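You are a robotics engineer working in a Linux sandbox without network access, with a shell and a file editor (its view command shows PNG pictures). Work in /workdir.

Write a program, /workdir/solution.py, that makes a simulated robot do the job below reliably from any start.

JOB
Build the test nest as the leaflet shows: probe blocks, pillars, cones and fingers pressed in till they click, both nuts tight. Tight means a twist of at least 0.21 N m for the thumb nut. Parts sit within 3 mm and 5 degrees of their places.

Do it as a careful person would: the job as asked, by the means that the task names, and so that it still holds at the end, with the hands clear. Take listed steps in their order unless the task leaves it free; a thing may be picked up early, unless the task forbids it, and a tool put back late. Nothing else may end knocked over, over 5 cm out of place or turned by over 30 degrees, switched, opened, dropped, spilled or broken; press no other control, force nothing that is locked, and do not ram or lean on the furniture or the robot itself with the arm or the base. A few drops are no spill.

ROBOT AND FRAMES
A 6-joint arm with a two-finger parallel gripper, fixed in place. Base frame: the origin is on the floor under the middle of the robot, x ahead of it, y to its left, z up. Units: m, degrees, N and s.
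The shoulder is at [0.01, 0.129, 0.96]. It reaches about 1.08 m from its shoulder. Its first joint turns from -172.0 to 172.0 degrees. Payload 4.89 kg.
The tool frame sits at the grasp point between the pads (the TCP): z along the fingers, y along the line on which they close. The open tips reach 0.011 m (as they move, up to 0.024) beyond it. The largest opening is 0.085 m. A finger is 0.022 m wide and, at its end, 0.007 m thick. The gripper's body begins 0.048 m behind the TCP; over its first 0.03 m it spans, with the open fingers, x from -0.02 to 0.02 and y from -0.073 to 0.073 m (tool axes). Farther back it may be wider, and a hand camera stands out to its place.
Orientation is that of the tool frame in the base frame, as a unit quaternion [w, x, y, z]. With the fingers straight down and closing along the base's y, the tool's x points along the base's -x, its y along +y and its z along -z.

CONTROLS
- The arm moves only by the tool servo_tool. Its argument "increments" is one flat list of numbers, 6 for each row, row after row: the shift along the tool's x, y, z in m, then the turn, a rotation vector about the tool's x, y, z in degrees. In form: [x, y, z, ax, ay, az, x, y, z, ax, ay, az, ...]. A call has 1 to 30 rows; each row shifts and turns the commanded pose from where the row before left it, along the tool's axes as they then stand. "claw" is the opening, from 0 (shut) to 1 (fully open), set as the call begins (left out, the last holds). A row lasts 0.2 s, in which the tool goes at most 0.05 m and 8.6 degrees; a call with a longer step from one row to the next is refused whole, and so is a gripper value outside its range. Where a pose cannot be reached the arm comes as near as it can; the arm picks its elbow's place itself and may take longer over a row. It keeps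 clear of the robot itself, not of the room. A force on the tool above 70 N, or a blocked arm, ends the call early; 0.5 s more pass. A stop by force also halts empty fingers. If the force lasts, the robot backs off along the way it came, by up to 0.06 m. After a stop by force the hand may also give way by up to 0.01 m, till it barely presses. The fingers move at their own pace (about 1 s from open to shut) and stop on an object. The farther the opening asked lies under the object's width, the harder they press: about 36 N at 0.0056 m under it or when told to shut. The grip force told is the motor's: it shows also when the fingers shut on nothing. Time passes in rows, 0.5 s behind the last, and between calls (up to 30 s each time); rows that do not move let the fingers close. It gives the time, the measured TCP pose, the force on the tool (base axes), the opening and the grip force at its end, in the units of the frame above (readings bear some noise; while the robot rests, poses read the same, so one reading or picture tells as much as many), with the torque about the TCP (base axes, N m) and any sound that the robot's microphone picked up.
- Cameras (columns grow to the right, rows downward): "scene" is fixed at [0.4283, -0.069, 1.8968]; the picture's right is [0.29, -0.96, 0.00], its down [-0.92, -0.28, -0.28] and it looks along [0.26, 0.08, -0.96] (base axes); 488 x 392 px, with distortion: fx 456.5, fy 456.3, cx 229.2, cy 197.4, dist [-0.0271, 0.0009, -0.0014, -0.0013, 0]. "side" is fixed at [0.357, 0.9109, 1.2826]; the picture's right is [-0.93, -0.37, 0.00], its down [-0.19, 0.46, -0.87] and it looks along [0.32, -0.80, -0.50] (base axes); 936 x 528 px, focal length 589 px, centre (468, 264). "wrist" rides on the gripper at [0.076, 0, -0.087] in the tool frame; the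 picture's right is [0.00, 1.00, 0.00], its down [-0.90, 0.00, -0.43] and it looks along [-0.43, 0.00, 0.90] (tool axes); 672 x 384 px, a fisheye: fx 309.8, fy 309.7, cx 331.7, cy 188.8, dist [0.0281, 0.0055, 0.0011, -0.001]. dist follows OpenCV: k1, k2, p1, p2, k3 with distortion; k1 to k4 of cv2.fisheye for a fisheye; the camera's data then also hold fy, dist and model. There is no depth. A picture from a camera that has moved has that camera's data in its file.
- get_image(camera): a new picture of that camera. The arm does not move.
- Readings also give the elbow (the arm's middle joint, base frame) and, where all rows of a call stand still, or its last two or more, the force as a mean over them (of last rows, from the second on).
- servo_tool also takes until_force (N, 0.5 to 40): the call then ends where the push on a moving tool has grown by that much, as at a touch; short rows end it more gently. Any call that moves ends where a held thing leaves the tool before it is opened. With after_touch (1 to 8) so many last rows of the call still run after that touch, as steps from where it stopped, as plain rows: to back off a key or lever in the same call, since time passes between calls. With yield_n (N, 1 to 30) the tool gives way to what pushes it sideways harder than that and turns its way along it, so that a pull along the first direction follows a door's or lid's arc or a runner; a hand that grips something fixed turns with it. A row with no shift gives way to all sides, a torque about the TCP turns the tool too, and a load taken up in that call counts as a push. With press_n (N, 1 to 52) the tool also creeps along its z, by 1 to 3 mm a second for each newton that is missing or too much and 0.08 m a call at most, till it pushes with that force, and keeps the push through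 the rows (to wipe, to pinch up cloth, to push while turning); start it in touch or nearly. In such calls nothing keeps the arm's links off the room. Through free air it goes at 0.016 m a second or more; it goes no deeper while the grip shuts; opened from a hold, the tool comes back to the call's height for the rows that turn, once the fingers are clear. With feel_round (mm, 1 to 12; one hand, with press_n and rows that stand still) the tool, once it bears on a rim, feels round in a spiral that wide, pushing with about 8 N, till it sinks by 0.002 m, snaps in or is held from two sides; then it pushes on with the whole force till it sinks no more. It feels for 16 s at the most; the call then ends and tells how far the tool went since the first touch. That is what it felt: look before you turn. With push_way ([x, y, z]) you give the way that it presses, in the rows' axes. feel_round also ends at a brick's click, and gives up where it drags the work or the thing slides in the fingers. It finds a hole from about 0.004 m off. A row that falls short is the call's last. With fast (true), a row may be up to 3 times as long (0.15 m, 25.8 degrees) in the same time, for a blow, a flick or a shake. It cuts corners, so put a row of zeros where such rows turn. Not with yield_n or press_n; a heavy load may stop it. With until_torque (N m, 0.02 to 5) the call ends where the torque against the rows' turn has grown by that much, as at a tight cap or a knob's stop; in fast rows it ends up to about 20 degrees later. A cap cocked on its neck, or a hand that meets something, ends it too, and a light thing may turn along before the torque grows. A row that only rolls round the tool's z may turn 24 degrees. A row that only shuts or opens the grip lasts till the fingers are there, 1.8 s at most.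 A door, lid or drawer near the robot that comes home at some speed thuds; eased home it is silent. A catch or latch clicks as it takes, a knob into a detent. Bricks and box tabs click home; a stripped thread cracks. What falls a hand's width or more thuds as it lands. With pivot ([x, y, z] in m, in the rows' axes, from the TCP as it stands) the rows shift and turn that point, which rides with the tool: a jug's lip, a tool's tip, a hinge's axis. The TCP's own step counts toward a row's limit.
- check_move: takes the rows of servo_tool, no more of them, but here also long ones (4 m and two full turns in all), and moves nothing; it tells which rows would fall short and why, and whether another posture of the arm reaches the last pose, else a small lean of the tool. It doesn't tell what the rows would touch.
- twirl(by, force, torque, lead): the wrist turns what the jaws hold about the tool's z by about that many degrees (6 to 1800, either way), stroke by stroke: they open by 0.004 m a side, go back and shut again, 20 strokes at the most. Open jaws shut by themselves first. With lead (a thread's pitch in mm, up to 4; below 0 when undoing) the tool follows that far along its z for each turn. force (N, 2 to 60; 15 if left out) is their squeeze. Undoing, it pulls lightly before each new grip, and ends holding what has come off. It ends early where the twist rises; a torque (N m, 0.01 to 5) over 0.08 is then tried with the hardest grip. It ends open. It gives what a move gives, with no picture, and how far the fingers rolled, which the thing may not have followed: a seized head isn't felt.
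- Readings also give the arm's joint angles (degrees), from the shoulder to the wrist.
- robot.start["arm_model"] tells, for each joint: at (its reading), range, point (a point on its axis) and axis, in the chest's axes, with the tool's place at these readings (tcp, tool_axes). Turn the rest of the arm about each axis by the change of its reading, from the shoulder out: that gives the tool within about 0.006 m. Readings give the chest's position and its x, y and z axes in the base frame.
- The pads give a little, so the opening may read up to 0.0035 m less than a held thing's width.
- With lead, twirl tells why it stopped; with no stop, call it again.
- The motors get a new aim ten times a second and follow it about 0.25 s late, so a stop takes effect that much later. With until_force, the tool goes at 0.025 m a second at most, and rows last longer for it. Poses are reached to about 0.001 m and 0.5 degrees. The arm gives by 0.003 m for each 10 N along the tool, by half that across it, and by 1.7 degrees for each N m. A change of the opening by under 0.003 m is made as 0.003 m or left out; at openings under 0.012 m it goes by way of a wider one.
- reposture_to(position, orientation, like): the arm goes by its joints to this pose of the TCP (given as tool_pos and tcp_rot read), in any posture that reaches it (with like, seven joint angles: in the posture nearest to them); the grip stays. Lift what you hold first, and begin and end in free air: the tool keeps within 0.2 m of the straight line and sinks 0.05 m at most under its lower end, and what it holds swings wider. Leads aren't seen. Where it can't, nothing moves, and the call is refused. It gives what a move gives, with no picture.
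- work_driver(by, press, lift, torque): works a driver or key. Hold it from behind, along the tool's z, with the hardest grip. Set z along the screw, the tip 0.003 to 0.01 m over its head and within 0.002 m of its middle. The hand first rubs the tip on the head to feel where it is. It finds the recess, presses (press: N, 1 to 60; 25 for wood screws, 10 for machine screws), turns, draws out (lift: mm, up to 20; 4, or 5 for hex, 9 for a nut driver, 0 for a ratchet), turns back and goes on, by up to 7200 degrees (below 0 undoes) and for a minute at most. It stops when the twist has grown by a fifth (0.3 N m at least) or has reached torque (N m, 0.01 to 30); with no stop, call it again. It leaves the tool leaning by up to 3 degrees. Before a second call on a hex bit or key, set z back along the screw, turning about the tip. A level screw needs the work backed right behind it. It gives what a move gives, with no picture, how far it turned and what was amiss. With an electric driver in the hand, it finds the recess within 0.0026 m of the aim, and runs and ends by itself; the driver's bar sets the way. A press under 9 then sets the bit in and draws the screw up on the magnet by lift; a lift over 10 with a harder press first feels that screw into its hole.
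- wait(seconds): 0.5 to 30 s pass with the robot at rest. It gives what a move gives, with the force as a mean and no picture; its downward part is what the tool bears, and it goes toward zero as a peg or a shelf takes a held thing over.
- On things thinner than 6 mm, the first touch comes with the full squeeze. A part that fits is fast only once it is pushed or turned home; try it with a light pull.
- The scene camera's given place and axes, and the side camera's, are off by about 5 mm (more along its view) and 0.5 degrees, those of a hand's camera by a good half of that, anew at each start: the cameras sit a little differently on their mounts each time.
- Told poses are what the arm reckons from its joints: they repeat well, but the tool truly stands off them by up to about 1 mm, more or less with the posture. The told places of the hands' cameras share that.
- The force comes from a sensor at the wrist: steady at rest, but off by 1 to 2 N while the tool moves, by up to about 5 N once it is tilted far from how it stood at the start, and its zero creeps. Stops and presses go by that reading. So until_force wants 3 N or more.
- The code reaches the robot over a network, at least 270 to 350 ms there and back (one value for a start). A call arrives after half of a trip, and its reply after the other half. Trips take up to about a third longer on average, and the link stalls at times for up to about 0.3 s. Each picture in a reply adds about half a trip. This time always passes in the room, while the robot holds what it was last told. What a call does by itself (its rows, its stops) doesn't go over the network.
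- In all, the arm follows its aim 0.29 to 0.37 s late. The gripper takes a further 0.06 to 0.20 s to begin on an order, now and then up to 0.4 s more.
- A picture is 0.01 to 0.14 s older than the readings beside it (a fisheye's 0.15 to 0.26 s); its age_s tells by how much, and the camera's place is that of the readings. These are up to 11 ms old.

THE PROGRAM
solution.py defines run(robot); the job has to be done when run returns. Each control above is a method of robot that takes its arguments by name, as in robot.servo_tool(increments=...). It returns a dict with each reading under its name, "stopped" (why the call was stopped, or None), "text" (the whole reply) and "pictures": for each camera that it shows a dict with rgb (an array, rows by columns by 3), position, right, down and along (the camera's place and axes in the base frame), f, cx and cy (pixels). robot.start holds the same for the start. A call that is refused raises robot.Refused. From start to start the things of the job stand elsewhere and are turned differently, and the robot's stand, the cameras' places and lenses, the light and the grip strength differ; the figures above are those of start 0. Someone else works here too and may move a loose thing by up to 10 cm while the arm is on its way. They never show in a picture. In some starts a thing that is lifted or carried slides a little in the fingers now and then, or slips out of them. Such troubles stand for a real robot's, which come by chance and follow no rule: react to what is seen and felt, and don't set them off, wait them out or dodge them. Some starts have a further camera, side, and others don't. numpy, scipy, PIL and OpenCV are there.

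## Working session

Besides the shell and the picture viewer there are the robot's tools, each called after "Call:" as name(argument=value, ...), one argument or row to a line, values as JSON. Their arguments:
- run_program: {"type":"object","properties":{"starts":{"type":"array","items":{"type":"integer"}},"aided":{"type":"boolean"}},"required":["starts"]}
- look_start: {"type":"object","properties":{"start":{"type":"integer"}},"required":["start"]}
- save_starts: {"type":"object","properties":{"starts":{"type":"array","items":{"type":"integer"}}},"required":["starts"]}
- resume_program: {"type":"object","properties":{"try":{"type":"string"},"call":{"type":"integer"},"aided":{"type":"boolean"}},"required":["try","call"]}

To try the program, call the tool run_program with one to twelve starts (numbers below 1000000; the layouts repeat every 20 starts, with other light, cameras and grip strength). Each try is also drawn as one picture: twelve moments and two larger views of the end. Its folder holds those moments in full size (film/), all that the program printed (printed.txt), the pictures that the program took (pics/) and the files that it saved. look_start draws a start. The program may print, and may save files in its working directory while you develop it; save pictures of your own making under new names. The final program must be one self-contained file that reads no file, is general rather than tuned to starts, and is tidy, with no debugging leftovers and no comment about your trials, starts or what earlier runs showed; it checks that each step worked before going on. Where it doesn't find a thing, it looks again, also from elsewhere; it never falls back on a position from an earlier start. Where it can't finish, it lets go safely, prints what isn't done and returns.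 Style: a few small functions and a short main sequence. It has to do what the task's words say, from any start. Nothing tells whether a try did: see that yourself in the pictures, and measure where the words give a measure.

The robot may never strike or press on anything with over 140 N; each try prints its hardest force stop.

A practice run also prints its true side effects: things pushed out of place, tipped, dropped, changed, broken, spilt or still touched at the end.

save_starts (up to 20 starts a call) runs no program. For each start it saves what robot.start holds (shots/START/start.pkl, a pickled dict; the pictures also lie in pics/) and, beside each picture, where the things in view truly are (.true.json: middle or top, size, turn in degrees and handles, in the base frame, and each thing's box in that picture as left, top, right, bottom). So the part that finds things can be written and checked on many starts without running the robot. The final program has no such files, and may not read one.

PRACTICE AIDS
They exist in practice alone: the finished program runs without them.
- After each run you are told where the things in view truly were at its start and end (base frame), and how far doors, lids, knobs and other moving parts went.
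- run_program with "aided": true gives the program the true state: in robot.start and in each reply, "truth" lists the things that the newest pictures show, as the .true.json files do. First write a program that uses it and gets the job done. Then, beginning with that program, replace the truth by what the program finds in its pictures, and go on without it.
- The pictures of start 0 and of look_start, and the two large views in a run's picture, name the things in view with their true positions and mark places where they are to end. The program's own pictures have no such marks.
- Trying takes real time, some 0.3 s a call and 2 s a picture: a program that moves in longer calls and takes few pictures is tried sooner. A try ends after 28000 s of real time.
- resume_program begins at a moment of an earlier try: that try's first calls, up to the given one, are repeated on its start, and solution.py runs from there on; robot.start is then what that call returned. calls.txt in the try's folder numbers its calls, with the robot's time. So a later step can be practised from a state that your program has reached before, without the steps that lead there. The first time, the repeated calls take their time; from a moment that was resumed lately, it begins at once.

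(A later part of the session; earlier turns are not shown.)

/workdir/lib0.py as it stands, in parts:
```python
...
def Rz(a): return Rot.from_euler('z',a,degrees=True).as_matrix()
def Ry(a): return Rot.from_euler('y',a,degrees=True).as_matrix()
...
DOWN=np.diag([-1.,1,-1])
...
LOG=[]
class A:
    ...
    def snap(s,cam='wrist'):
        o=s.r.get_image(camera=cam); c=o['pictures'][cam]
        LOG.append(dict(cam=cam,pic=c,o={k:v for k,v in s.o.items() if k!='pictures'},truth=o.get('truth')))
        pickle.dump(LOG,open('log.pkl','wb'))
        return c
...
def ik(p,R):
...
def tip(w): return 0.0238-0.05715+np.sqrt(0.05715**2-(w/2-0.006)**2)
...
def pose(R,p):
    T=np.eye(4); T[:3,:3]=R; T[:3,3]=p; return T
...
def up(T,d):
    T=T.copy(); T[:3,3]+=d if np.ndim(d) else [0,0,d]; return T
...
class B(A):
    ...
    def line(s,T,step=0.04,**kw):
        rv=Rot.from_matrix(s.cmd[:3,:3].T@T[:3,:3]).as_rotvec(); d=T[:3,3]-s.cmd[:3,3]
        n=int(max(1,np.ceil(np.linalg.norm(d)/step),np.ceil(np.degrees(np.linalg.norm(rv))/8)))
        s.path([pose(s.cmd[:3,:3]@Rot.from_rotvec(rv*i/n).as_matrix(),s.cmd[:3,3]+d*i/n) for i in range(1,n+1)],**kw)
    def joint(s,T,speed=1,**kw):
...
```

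View /workdir/v/a.jpg

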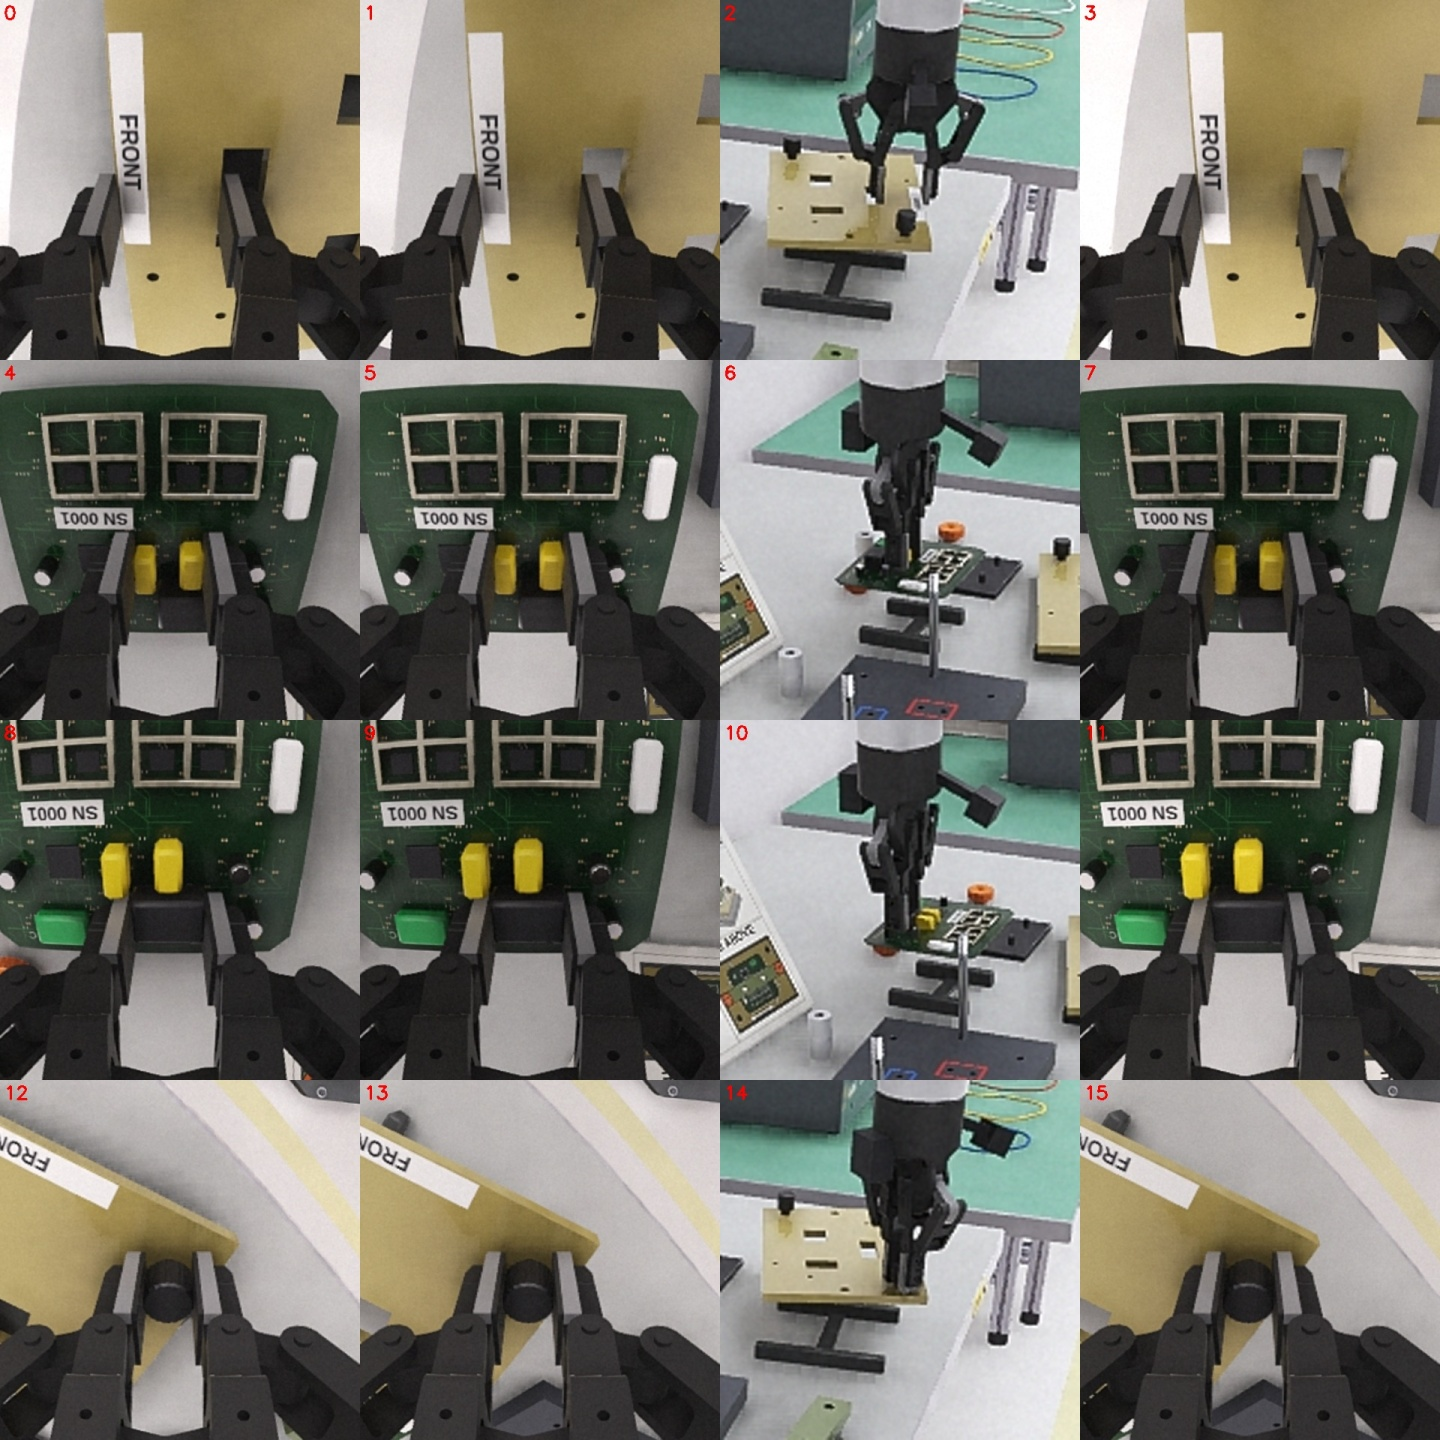

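View /workdir/v/b.jpg

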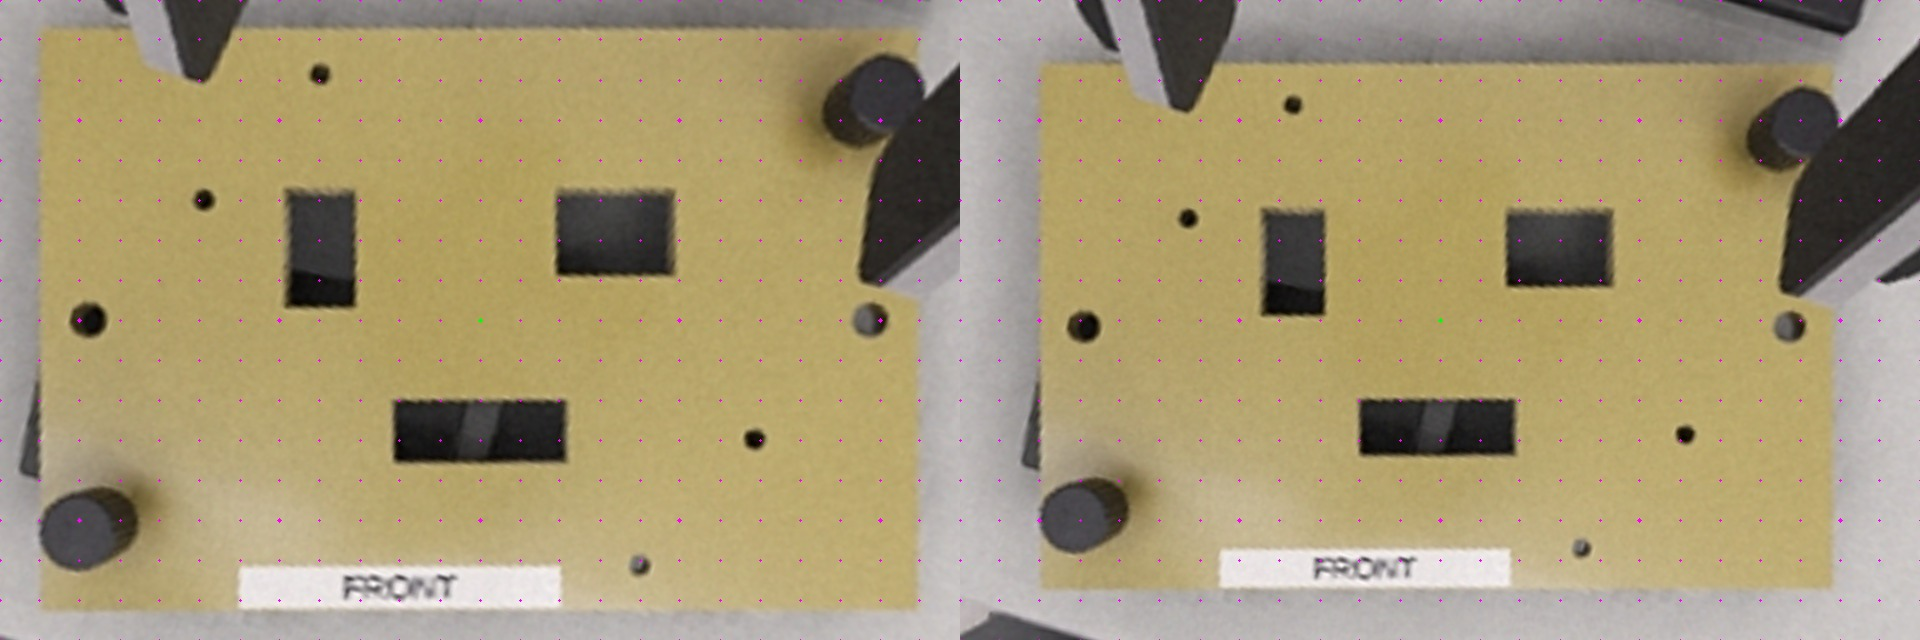

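```bash
cd /workdir
cat lib0.py > solution.py; cat >> solution.py <<'E'
import sys
CAM=np.array([0.076,0,-0.087]); ALONG=np.array([-0.43,0,0.903])
def viewpose(target,dist,yaw,pitch):
    R=Rz(yaw)@Ry(pitch)@DOWN
    return pose(R,np.array(target)-dist*(R@ALONG)-R@CAM)
def run(robot):
    sys.stdout=open('out.txt','w',buffering=1)
    a=B(robot)
    seen={}
    def shot(T,tag):
        a.joint(T,speed=2.5,still=1); a.snap(); LOG[-1]['tag']=tag
        for t in LOG[-1]['truth'] or []: seen[(t['name'],tuple(t['centre']))]=t
    def best(target,dist,yaws,pitches):
        for p in pitches:
            for y in yaws:
                T=viewpose(target,dist,y,p); q=ik(T[:3,3],T[:3,:3])
                if q is not None and q[2]>15: return T
    a.line(up(a.cmd,1.05-a.p[2]))
    ys=[-0.5,-0.28,-0.06,0.16,0.38,0.6]
    for y in ys: shot(best([0.54,y,0.74],0.36,[70],[15,10,5,0]),'survey')
    for y in ys[::-1]: shot(best([0.80,y,0.74],0.36,[-70,-50,-30,0,30],[15,10,5,0,-5,-10,-15]),'survey')
    T={t['name']:t for t in seen.values()}
    b=np.array(T['nest base']['centre']); b[2]=0.76
    for yaw in (-140,-60,20,100):
        shot(best(b,0.27,[yaw],[10,5,0,-5]),'calib')
    for t in sorted(seen.values(),key=lambda t:t['centre'][1]):
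        if t['name']=='nest base': continue
        c=np.array(t['centre']); az=np.degrees(np.arctan2(c[1],c[0]))
        big=t['size'][0]>0.1
        V=best(c,0.25 if big else 0.21,[az],[15,10,5,0,-5,-10,-15,-20,-25,-30] if c[0]<b[0]+0.1 else [-5,-10,-15,-20,-25,-30,-40])
        if V is None: print('no view',t); continue
        a.joint(up(V,0.06),speed=2.5); shot(V,t['name']+str(t['centre'])); a.line(up(V,0.06))
    pickle.dump(LOG,open('log.pkl','wb'))
E
sed -i "s/        pickle.dump(LOG,open('log.pkl','wb'))\n        return c/XX/" solution.py
```

```text
(no output)
```

Call:
run_program(
  starts=[0,1,2,3,4,5,6,7,8,9],
  aided=true,
)

```text
start 0: the program crashed; ended at 97 s after 77 calls; force stops 0; side effects: none; picture: runs/007_start0/film.png
truly, at the start (base frame, m): nest base middle [0.768, 0.058, 0.8], turned 87.0 degrees; carrier plate middle [0.613, -0.346, 0.765], turned -123.0 degrees; reference board middle [0.833, -0.15, 0.764], turned -92.0 degrees; spacer sleeve middle [0.889, -0.442, 0.76], turned -172.0 degrees; spacer sleeve middle [0.928, -0.258, 0.76], turned -155.0 degrees; press bar middle [0.636, 0.062, 0.762], turned -90.0 degrees; red probe block middle [0.55, 0.274, 0.75], turned -127.0 degrees; blue probe block middle [0.525, 0.399, 0.749], turned -163.0 degrees; yellow probe block middle [0.878, 0.246, 0.752], turned 115.0 degrees; support pillar middle [0.56, 0.335, 0.747], turned 92.0 degrees; support pillar middle [0.73, 0.482, 0.747], turned 169.0 degrees; support pillar middle [0.693, 0.483, 0.747], turned -25.0 degrees; support pillar middle [0.528, 0.218, 0.747], turned -149.0 degrees; guide cone middle [0.643, 0.511, 0.746], turned -155.0 degrees; guide cone middle [0.589, 0.507, 0.746], turned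 -166.0 degrees; guide cone middle [0.555, 0.144, 0.746], turned -72.0 degrees
truly, at the end (base frame, m): nest base middle [0.768, 0.058, 0.8], turned 87.0 degrees; carrier plate middle [0.613, -0.346, 0.765], turned -123.0 degrees; reference board middle [0.833, -0.15, 0.764], turned -92.0 degrees; spacer sleeve middle [0.889, -0.442, 0.76], turned -172.0 degrees; spacer sleeve middle [0.928, -0.258, 0.76], turned -155.0 degrees; press bar middle [0.636, 0.062, 0.762], turned -90.0 degrees; red probe block middle [0.55, 0.274, 0.75], turned -127.0 degrees; blue probe block middle [0.525, 0.399, 0.749], turned -163.0 degrees; yellow probe block middle [0.878, 0.246, 0.752], turned 115.0 degrees; support pillar middle [0.56, 0.335, 0.747], turned 92.0 degrees; support pillar middle [0.73, 0.482, 0.747], turned 169.0 degrees; support pillar middle [0.693, 0.483, 0.747], turned -25.0 degrees; support pillar middle [0.528, 0.218, 0.747], turned -149.0 degrees; guide cone middle [0.643, 0.511, 0.746], turned -155.0 degrees; guide cone middle [0.589, 0.507, 0.746], turned -166.0 degrees; guide cone middle [0.555, 0.144, 0.746], turned -72.0 degrees
Traceback (most recent call last):
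  File "solution.py", line 151, in run
    a.joint(up(V,0.06),speed=2.5); shot(V,t['name']+str(t['centre'])); a.line(up(V,0.06))
    ~~~~~~~^^^^^^^^^^^^^^^^^^^^^^
  File "solution.py", line 96, in joint
    q0=ik(s.cmd[:3,3],s.cmd[:3,:3]); q1=ik(T[:3,3],T[:3,:3]); assert q1 is not None
                                                                     ^^^^^^^^^^^^^^
AssertionError

start 1: the program ran to its end; ended at 120 s after 93 calls; force stops 0; side effects: none; picture: runs/007_start1/film.png
truly, at the start (base frame, m): nest base middle [0.645, 0.11, 0.8], turned 92.0 degrees; carrier plate middle [0.542, -0.202, 0.771], turned -73.0 degrees; reference board middle [0.715, -0.105, 0.764], turned -90.0 degrees; spacer sleeve middle [0.819, -0.232, 0.76], turned -13.0 degrees; spacer sleeve middle [0.769, 0.048, 0.76], turned -58.0 degrees; press bar middle [0.495, 0.125, 0.762], turned -94.0 degrees; red probe block middle [0.532, 0.602, 0.75], turned 168.0 degrees; blue probe block middle [0.447, 0.332, 0.749], turned 15.0 degrees; yellow probe block middle [0.727, 0.577, 0.752], turned -120.0 degrees; support pillar middle [0.809, 0.428, 0.747], turned 37.0 degrees; support pillar middle [0.529, 0.286, 0.747], turned -11.0 degrees; support pillar middle [0.455, 0.294, 0.747], turned 80.0 degrees; support pillar middle [0.459, 0.392, 0.747], turned 43.0 degrees; guide cone middle [0.454, 0.488, 0.746], turned -154.0 degrees; guide cone middle [0.474, 0.568, 0.746], turned -38.0 degrees; guide cone middle [0.791, 0.571, 0.746], turned -89.0 degrees
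truly, at the end (base frame, m): nest base middle [0.645, 0.11, 0.8], turned 92.0 degrees; carrier plate middle [0.542, -0.202, 0.771], turned -73.0 degrees; reference board middle [0.715, -0.105, 0.764], turned -90.0 degrees; spacer sleeve middle [0.819, -0.232, 0.76], turned -13.0 degrees; spacer sleeve middle [0.769, 0.048, 0.76], turned -58.0 degrees; press bar middle [0.495, 0.125, 0.762], turned -94.0 degrees; red probe block middle [0.532, 0.602, 0.75], turned 168.0 degrees; blue probe block middle [0.447, 0.332, 0.749], turned 15.0 degrees; yellow probe block middle [0.727, 0.577, 0.752], turned -120.0 degrees; support pillar middle [0.809, 0.428, 0.747], turned 37.0 degrees; support pillar middle [0.529, 0.286, 0.747], turned -11.0 degrees; support pillar middle [0.455, 0.294, 0.747], turned 80.0 degrees; support pillar middle [0.459, 0.392, 0.747], turned 43.0 degrees; guide cone middle [0.454, 0.488, 0.746], turned -154.0 degrees; guide cone middle [0.474, 0.568, 0.746], turned -38.0 degrees; guide cone middle [0.791, 0.571, 0.746], turned -89.0 degrees

start 2: the program crashed; ended at 39 s after 33 calls; force stops 0; side effects: none; picture: runs/007_start2/film.png
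truly, at the start (base frame, m): nest base middle [0.779, -0.034, 0.8], turned -176.0 degrees; carrier plate middle [0.632, -0.325, 0.771], turned 95.0 degrees; reference board middle [0.842, -0.265, 0.764], turned 88.0 degrees; spacer sleeve middle [0.72, -0.485, 0.76], turned 144.0 degrees; spacer sleeve middle [0.889, -0.437, 0.76], turned 92.0 degrees; press bar middle [0.56, -0.007, 0.746], turned 90.0 degrees; red probe block middle [0.709, 0.391, 0.75], turned -90.0 degrees; blue probe block middle [0.735, 0.104, 0.749], turned -94.0 degrees; yellow probe block middle [0.649, 0.431, 0.752], turned 135.0 degrees; support pillar middle [0.786, 0.401, 0.747], turned -4.0 degrees; support pillar middle [0.873, 0.119, 0.747], turned -56.0 degrees; support pillar middle [0.62, 0.14, 0.747], turned -2.0 degrees; support pillar middle [0.863, 0.344, 0.747], turned -54.0 degrees; guide cone middle [0.619, 0.38, 0.746], turned -2.0 degrees; guide cone middle [0.855, 0.255, 0.746], turned -14.0 degrees; guide cone middle [0.667, 0.117, 0.746], turned 83.0 degrees
truly, at the end (base frame, m): nest base middle [0.779, -0.034, 0.8], turned -176.0 degrees; carrier plate middle [0.632, -0.325, 0.771], turned 95.0 degrees; reference board middle [0.842, -0.265, 0.764], turned 88.0 degrees; spacer sleeve middle [0.72, -0.485, 0.76], turned 144.0 degrees; spacer sleeve middle [0.889, -0.437, 0.76], turned 92.0 degrees; press bar middle [0.56, -0.007, 0.746], turned 90.0 degrees; red probe block middle [0.709, 0.391, 0.75], turned -90.0 degrees; blue probe block middle [0.735, 0.104, 0.749], turned -94.0 degrees; yellow probe block middle [0.649, 0.431, 0.752], turned 135.0 degrees; support pillar middle [0.786, 0.401, 0.747], turned -4.0 degrees; support pillar middle [0.873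, 0.119, 0.747], turned -56.0 degrees; support pillar middle [0.62, 0.14, 0.747], turned -2.0 degrees; support pillar middle [0.863, 0.344, 0.747], turned -54.0 degrees; guide cone middle [0.619, 0.38, 0.746], turned -2.0 degrees; guide cone middle [0.855, 0.255, 0.746], turned -14.0 degrees; guide cone middle [0.667, 0.117, 0.746], turned 83.0 degrees
Traceback (most recent call last):
  File "solution.py", line 151, in run
    a.joint(up(V,0.06),speed=2.5); shot(V,t['name']+str(t['centre'])); a.line(up(V,0.06))
    ~~~~~~~^^^^^^^^^^^^^^^^^^^^^^
  File "solution.py", line 96, in joint
    q0=ik(s.cmd[:3,3],s.cmd[:3,:3]); q1=ik(T[:3,3],T[:3,:3]); assert q1 is not None
                                                                     ^^^^^^^^^^^^^^
AssertionError

start 3: the program crashed; ended at 105 s after 85 calls; force stops 0; side effects: none; picture: runs/007_start3/film.png
truly, at the start (base frame, m): nest base middle [0.745, 0.083, 0.8], turned -93.0 degrees; carrier plate middle [0.619, -0.174, 0.771], turned -85.0 degrees; reference board middle [0.819, -0.125, 0.764], turned -102.0 degrees; spacer sleeve middle [0.897, -0.318, 0.76], turned 63.0 degrees; spacer sleeve middle [0.899, -0.269, 0.76], turned -70.0 degrees; press bar middle [0.614, 0.103, 0.762], turned -95.0 degrees; red probe block middle [0.849, 0.251, 0.753], turned -18.0 degrees; blue probe block middle [0.526, 0.314, 0.749], turned 84.0 degrees; yellow probe block middle [0.958, 0.401, 0.752], turned 96.0 degrees; support pillar middle [0.544, 0.256, 0.747], turned -171.0 degrees; support pillar middle [0.865, 0.381, 0.747], turned 42.0 degrees; support pillar middle [0.689, 0.235, 0.747], turned -1.0 degrees; support pillar middle [0.881, 0.268, 0.747], turned 142.0 degrees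; guide cone middle [0.783, 0.515, 0.746], turned 95.0 degrees; guide cone middle [0.55, 0.384, 0.746], turned -53.0 degrees; guide cone middle [0.544, 0.084, 0.746], turned -114.0 degrees
truly, at the end (base frame, m): nest base middle [0.745, 0.083, 0.8], turned -93.0 degrees; carrier plate middle [0.619, -0.174, 0.771], turned -85.0 degrees; reference board middle [0.819, -0.125, 0.764], turned -102.0 degrees; spacer sleeve middle [0.897, -0.318, 0.76], turned 63.0 degrees; spacer sleeve middle [0.899, -0.269, 0.76], turned -70.0 degrees; press bar middle [0.614, 0.103, 0.762], turned -95.0 degrees; red probe block middle [0.849, 0.251, 0.753], turned -18.0 degrees; blue probe block middle [0.526, 0.314, 0.749], turned 84.0 degrees; yellow probe block middle [0.958, 0.401, 0.752], turned 96.0 degrees; support pillar middle [0.544, 0.256, 0.747], turned -171.0 degrees; support pillar middle [0.865, 0.381, 0.747], turned 42.0 degrees; support pillar middle [0.689, 0.235, 0.747], turned -1.0 degrees; support pillar middle [0.881, 0.268, 0.747], turned 142.0 degrees; guide cone middle [0.783, 0.515, 0.746], turned 95.0 degrees; guide cone middle [0.55, 0.384, 0.746], turned -53.0 degrees; guide cone middle [0.544, 0.084, 0.746], turned -114.0 degrees
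Traceback (most recent call last):
  File "solution.py", line 151, in run
    a.joint(up(V,0.06),speed=2.5); shot(V,t['name']+str(t['centre'])); a.line(up(V,0.06))
    ~~~~~~~^^^^^^^^^^^^^^^^^^^^^^
  File "solution.py", line 96, in joint
    q0=ik(s.cmd[:3,3],s.cmd[:3,:3]); q1=ik(T[:3,3],T[:3,:3]); assert q1 is not None
                                                                     ^^^^^^^^^^^^^^
AssertionError

start 4: the program ran to its end; ended at 123 s after 97 calls; force stops 0; side effects: none; picture: runs/007_start4/film.png
truly, at the start (base frame, m): nest base middle [0.621, -0.077, 0.8], turned -88.0 degrees; carrier plate middle [0.56, -0.334, 0.771], turned -93.0 degrees; reference board middle [0.716, -0.32, 0.764], turned -91.0 degrees; spacer sleeve middle [0.538, -0.511, 0.76], turned 139.0 degrees; spacer sleeve middle [0.637, -0.544, 0.76], turned 143.0 degrees; press bar middle [0.5, -0.07, 0.762], turned -90.0 degrees; red probe block middle [0.591, 0.086, 0.753], turned -92.0 degrees; blue probe block middle [0.83, 0.286, 0.749], turned -47.0 degrees; yellow probe block middle [0.764, -0.04, 0.752], turned 115.0 degrees; support pillar middle [0.441, 0.347, 0.747], turned 55.0 degrees; support pillar middle [0.463, 0.107, 0.747], turned 88.0 degrees; support pillar middle [0.785, 0.195, 0.747], turned 39.0 degrees; support pillar middle [0.546, 0.091, 0.747], turned -84.0 degrees; guide cone middle [0.765, 0.273, 0.746], turned -118.0 degrees; guide cone middle [0.423, 0.203, 0.746], turned -127.0 degrees; guide cone middle [0.456, -0.09, 0.746], turned -28.0 degrees
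truly, at the end (base frame, m): nest base middle [0.621, -0.077, 0.8], turned -88.0 degrees; carrier plate middle [0.56, -0.334, 0.771], turned -93.0 degrees; reference board middle [0.716, -0.32, 0.764], turned -91.0 degrees; spacer sleeve middle [0.538, -0.511, 0.76], turned 139.0 degrees; spacer sleeve middle [0.637, -0.544, 0.76], turned 143.0 degrees; press bar middle [0.5, -0.07, 0.762], turned -90.0 degrees; red probe block middle [0.591, 0.086, 0.753], turned -92.0 degrees; blue probe block middle [0.83, 0.286, 0.749], turned -47.0 degrees; yellow probe block middle [0.764, -0.04, 0.752], turned 115.0 degrees; support pillar middle [0.441, 0.347, 0.747], turned 55.0 degrees; support pillar middle [0.463, 0.107, 0.747], turned 88.0 degrees; support pillar middle [0.785, 0.195, 0.747], turned 39.0 degrees; support pillar middle [0.546, 0.091, 0.747], turned -84.0 degrees; guide cone middle [0.765, 0.273, 0.746], turned -118.0 degrees; guide cone middle [0.423, 0.203, 0.746], turned -127.0 degrees; guide cone middle [0.456, -0.09, 0.746], turned -28.0 degrees

start 5: the program ran to its end; ended at 121 s after 93 calls; force stops 0; side effects: none; picture: runs/007_start5/film.png
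truly, at the start (base frame, m): nest base middle [0.717, 0.026, 0.8], turned -86.0 degrees; carrier plate middle [0.573, -0.29, 0.771], turned -78.0 degrees; reference board middle [0.757, -0.186, 0.764], turned -10.0 degrees; spacer sleeve middle [0.85, -0.295, 0.76], turned -93.0 degrees; spacer sleeve middle [0.907, -0.356, 0.76], turned 152.0 degrees; press bar middle [0.539, 0.039, 0.755], turned -90.0 degrees; red probe block middle [0.685, 0.385, 0.767], turned -90.0 degrees; blue probe block middle [0.563, 0.502, 0.749], turned -145.0 degrees; yellow probe block middle [0.85, 0.415, 0.752], turned 131.0 degrees; support pillar middle [0.54, 0.187, 0.747], turned -104.0 degrees; support pillar middle [0.507, 0.29, 0.747], turned 75.0 degrees; support pillar middle [0.501, 0.215, 0.747], turned -7.0 degrees; support pillar middle [0.858, 0.221, 0.747], turned -40.0 degrees; guide cone middle [0.841, 0.185, 0.746], turned -56.0 degrees; guide cone middle [0.799, 0.181, 0.746], turned 58.0 degrees; guide cone middle [0.851, 0.356, 0.746], turned -76.0 degrees
truly, at the end (base frame, m): nest base middle [0.717, 0.026, 0.8], turned -86.0 degrees; carrier plate middle [0.573, -0.29, 0.771], turned -78.0 degrees; reference board middle [0.757, -0.186, 0.764], turned -10.0 degrees; spacer sleeve middle [0.85, -0.295, 0.76], turned -93.0 degrees; spacer sleeve middle [0.907, -0.356, 0.76], turned 152.0 degrees; press bar middle [0.539, 0.039, 0.755], turned -90.0 degrees; red probe block middle [0.685, 0.385, 0.767], turned -90.0 degrees; blue probe block middle [0.563, 0.502, 0.749], turned -145.0 degrees; yellow probe block middle [0.85, 0.415, 0.752], turned 131.0 degrees; support pillar middle [0.54, 0.187, 0.747], turned -104.0 degrees; support pillar middle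 [0.507, 0.29, 0.747], turned 75.0 degrees; support pillar middle [0.501, 0.215, 0.747], turned -7.0 degrees; support pillar middle [0.858, 0.221, 0.747], turned -40.0 degrees; guide cone middle [0.841, 0.185, 0.746], turned -56.0 degrees; guide cone middle [0.799, 0.181, 0.746], turned 58.0 degrees; guide cone middle [0.851, 0.356, 0.746], turned -76.0 degrees

start 6: the program ran to its end; ended at 106 s after 93 calls; force stops 0; side effects: none; picture: runs/007_start6/film.png
truly, at the start (base frame, m): nest base middle [0.681, 0.105, 0.8], turned -86.0 degrees; carrier plate middle [0.537, -0.222, 0.771], turned -94.0 degrees; reference board middle [0.709, -0.184, 0.766], turned 95.0 degrees; spacer sleeve middle [0.607, -0.047, 0.76], turned -130.0 degrees; spacer sleeve middle [0.732, -0.071, 0.76], turned 151.0 degrees; press bar middle [0.484, 0.088, 0.762], turned -85.0 degrees; red probe block middle [0.82, 0.305, 0.75], turned -39.0 degrees; blue probe block middle [0.542, 0.518, 0.749], turned 78.0 degrees; yellow probe block middle [0.676, 0.553, 0.752], turned -55.0 degrees; support pillar middle [0.45, 0.446, 0.747], turned -138.0 degrees; support pillar middle [0.766, 0.34, 0.747], turned -99.0 degrees; support pillar middle [0.486, 0.51, 0.747], turned 143.0 degrees; support pillar middle [0.544, 0.048, 0.747], turned 19.0 degrees; guide cone middle [0.82, 0.403, 0.746], turned 131.0 degrees; guide cone middle [0.609, 0.518, 0.746], turned 113.0 degrees; guide cone middle [0.45, 0.405, 0.746], turned 167.0 degrees
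truly, at the end (base frame, m): nest base middle [0.681, 0.105, 0.8], turned -86.0 degrees; carrier plate middle [0.537, -0.222, 0.771], turned -94.0 degrees; reference board middle [0.709, -0.184, 0.766], turned 95.0 degrees; spacer sleeve middle [0.607, -0.047, 0.76], turned -130.0 degrees; spacer sleeve middle [0.732, -0.071, 0.76], turned 151.0 degrees; press bar middle [0.484, 0.088, 0.762], turned -85.0 degrees; red probe block middle [0.82, 0.305, 0.75], turned -39.0 degrees; blue probe block middle [0.542, 0.518, 0.749], turned 78.0 degrees; yellow probe block middle [0.676, 0.553, 0.752], turned -55.0 degrees; support pillar middle [0.45, 0.446, 0.747], turned -138.0 degrees; support pillar middle [0.766, 0.34, 0.747], turned -99.0 degrees; support pillar middle [0.486, 0.51, 0.747], turned 143.0 degrees; support pillar middle [0.544, 0.048, 0.747], turned 19.0 degrees; guide cone middle [0.82, 0.403, 0.746], turned 131.0 degrees; guide cone middle [0.609, 0.518, 0.746], turned 113.0 degrees; guide cone middle [0.45, 0.405, 0.746], turned 167.0 degrees

start 7: the program ran to its end; ended at 116 s after 93 calls; force stops 0; side effects: none; picture: runs/007_start7/film.png
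truly, at the start (base frame, m): nest base middle [0.655, -0.02, 0.8], turned -90.0 degrees; carrier plate middle [0.544, -0.299, 0.771], turned 88.0 degrees; reference board middle [0.734, -0.285, 0.764], turned -91.0 degrees; spacer sleeve middle [0.837, -0.512, 0.76], turned 8.0 degrees; spacer sleeve middle [0.778, -0.372, 0.749], turned -93.0 degrees; press bar middle [0.5, -0.02, 0.762], turned -90.0 degrees; red probe block middle [0.716, 0.387, 0.753], turned 75.0 degrees; blue probe block middle [0.495, 0.12, 0.749], turned -11.0 degrees; yellow probe block middle [0.665, 0.133, 0.754], turned -6.0 degrees; support pillar middle [0.79, 0.26, 0.747], turned -36.0 degrees; support pillar middle [0.544, 0.037, 0.747], turned -162.0 degrees; support pillar middle [0.447, -0.077, 0.747], turned 100.0 degrees; support pillar middle [0.453, 0.011, 0.747], turned 136.0 degrees; guide cone middle [0.543, 0.45, 0.746], turned -79.0 degrees; guide cone middle [0.59, 0.119, 0.746], turned 148.0 degrees; guide cone middle [0.775, 0.1, 0.746], turned -133.0 degrees
truly, at the end (base frame, m): nest base middle [0.655, -0.02, 0.8], turned -90.0 degrees; carrier plate middle [0.544, -0.299, 0.771], turned 88.0 degrees; reference board middle [0.734, -0.285, 0.764], turned -91.0 degrees; spacer sleeve middle [0.837, -0.512, 0.76], turned 8.0 degrees; spacer sleeve middle [0.778, -0.372, 0.749], turned -93.0 degrees; press bar middle [0.5, -0.02, 0.762], turned -90.0 degrees; red probe block middle [0.716, 0.387, 0.753], turned 75.0 degrees; blue probe block middle [0.495, 0.12, 0.749], turned -11.0 degrees; yellow probe block middle [0.665, 0.133, 0.754], turned -6.0 degrees; support pillar middle [0.79, 0.26, 0.747], turned -36.0 degrees; support pillar middle [0.544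, 0.037, 0.747], turned -162.0 degrees; support pillar middle [0.447, -0.077, 0.747], turned 100.0 degrees; support pillar middle [0.453, 0.011, 0.747], turned 136.0 degrees; guide cone middle [0.543, 0.45, 0.746], turned -79.0 degrees; guide cone middle [0.59, 0.119, 0.746], turned 148.0 degrees; guide cone middle [0.775, 0.1, 0.746], turned -133.0 degrees

start 8: the program ran to its end; ended at 112 s after 93 calls; force stops 0; side effects: none; picture: runs/007_start8/film.png
truly, at the start (base frame, m): nest base middle [0.589, 0.123, 0.8], turned -93.0 degrees; carrier plate middle [0.5, -0.131, 0.771], turned -90.0 degrees; reference board middle [0.661, -0.122, 0.764], turned -84.0 degrees; spacer sleeve middle [0.542, -0.353, 0.76], turned 3.0 degrees; spacer sleeve middle [0.65, -0.239, 0.76], turned -71.0 degrees; press bar middle [0.443, 0.17, 0.762], turned -75.0 degrees; red probe block middle [0.4, 0.455, 0.75], turned -48.0 degrees; blue probe block middle [0.584, 0.574, 0.749], turned -142.0 degrees; yellow probe block middle [0.788, 0.369, 0.752], turned 47.0 degrees; support pillar middle [0.397, 0.346, 0.747], turned -121.0 degrees; support pillar middle [0.439, 0.581, 0.747], turned 166.0 degrees; support pillar middle [0.762, 0.398, 0.747], turned -38.0 degrees; support pillar middle [0.703, 0.279, 0.747], turned -63.0 degrees; guide cone middle [0.508, 0.555, 0.746], turned 6.0 degrees; guide cone middle [0.448, 0.537, 0.746], turned 19.0 degrees; guide cone middle [0.732, 0.121, 0.746], turned 41.0 degrees
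truly, at the end (base frame, m): nest base middle [0.589, 0.123, 0.8], turned -93.0 degrees; carrier plate middle [0.5, -0.131, 0.771], turned -90.0 degrees; reference board middle [0.661, -0.122, 0.764], turned -84.0 degrees; spacer sleeve middle [0.542, -0.353, 0.76], turned 3.0 degrees; spacer sleeve middle [0.65, -0.239, 0.76], turned -71.0 degrees; press bar middle [0.443, 0.17, 0.762], turned -75.0 degrees; red probe block middle [0.4, 0.455, 0.75], turned -48.0 degrees; blue probe block middle [0.584, 0.574, 0.749], turned -142.0 degrees; yellow probe block middle [0.788, 0.369, 0.752], turned 47.0 degrees; support pillar middle [0.397, 0.346, 0.747], turned -121.0 degrees; support pillar middle [0.439, 0.581, 0.747], turned 166.0 degrees; support pillar middle [0.762, 0.398, 0.747], turned -38.0 degrees; support pillar middle [0.703, 0.279, 0.747], turned -63.0 degrees; guide cone middle [0.508, 0.555, 0.746], turned 6.0 degrees; guide cone middle [0.448, 0.537, 0.746], turned 19.0 degrees; guide cone middle [0.732, 0.121, 0.746], turned 41.0 degrees

start 9: the program ran to its end; ended at 117 s after 93 calls; force stops 0; side effects: none; picture: runs/007_start9/film.png
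truly, at the start (base frame, m): nest base middle [0.781, -0.052, 0.8], turned -88.0 degrees; carrier plate middle [0.627, -0.34, 0.771], turned -92.0 degrees; reference board middle [0.785, -0.27, 0.764], turned -90.0 degrees; spacer sleeve middle [0.691, -0.483, 0.76], turned 151.0 degrees; spacer sleeve middle [0.93, -0.444, 0.76], turned -176.0 degrees; press bar middle [0.546, 0.008, 0.758], turned -94.0 degrees; red probe block middle [0.765, 0.441, 0.75], turned -147.0 degrees; blue probe block middle [0.619, 0.111, 0.749], turned 6.0 degrees; yellow probe block middle [0.657, -0.009, 0.752], turned -124.0 degrees; support pillar middle [0.531, 0.219, 0.747], turned 74.0 degrees; support pillar middle [0.619, 0.391, 0.747], turned 107.0 degrees; support pillar middle [0.837, 0.381, 0.747], turned -60.0 degrees; support pillar middle [0.61, -0.14, 0.747], turned -124.0 degrees; guide cone middle [0.86, 0.241, 0.746], turned -50.0 degrees; guide cone middle [0.69, 0.416, 0.746], turned 133.0 degrees; guide cone middle [0.7, 0.096, 0.746], turned -167.0 degrees
truly, at the end (base frame, m): nest base middle [0.781, -0.052, 0.8], turned -88.0 degrees; carrier plate middle [0.627, -0.34, 0.771], turned -92.0 degrees; reference board middle [0.785, -0.27, 0.764], turned -90.0 degrees; spacer sleeve middle [0.691, -0.483, 0.76], turned 151.0 degrees; spacer sleeve middle [0.93, -0.444, 0.76], turned -176.0 degrees; press bar middle [0.546, 0.008, 0.758], turned -94.0 degrees; red probe block middle [0.765, 0.441, 0.75], turned -147.0 degrees; blue probe block middle [0.619, 0.111, 0.749], turned 6.0 degrees; yellow probe block middle [0.657, -0.009, 0.752], turned -124.0 degrees; support pillar middle [0.531, 0.219, 0.747], turned 74.0 degrees; support pillar middle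 [0.619, 0.391, 0.747], turned 107.0 degrees; support pillar middle [0.837, 0.381, 0.747], turned -60.0 degrees; support pillar middle [0.61, -0.14, 0.747], turned -124.0 degrees; guide cone middle [0.86, 0.241, 0.746], turned -50.0 degrees; guide cone middle [0.69, 0.416, 0.746], turned 133.0 degrees; guide cone middle [0.7, 0.096, 0.746], turned -167.0 degrees
```

```bash
cd /workdir; cat runs/007*/out.txt; df -h . | tail -1; du -sh runs
```

```text
/dev/vda        252G  2.0G   80G   3% /
511M	runs
```

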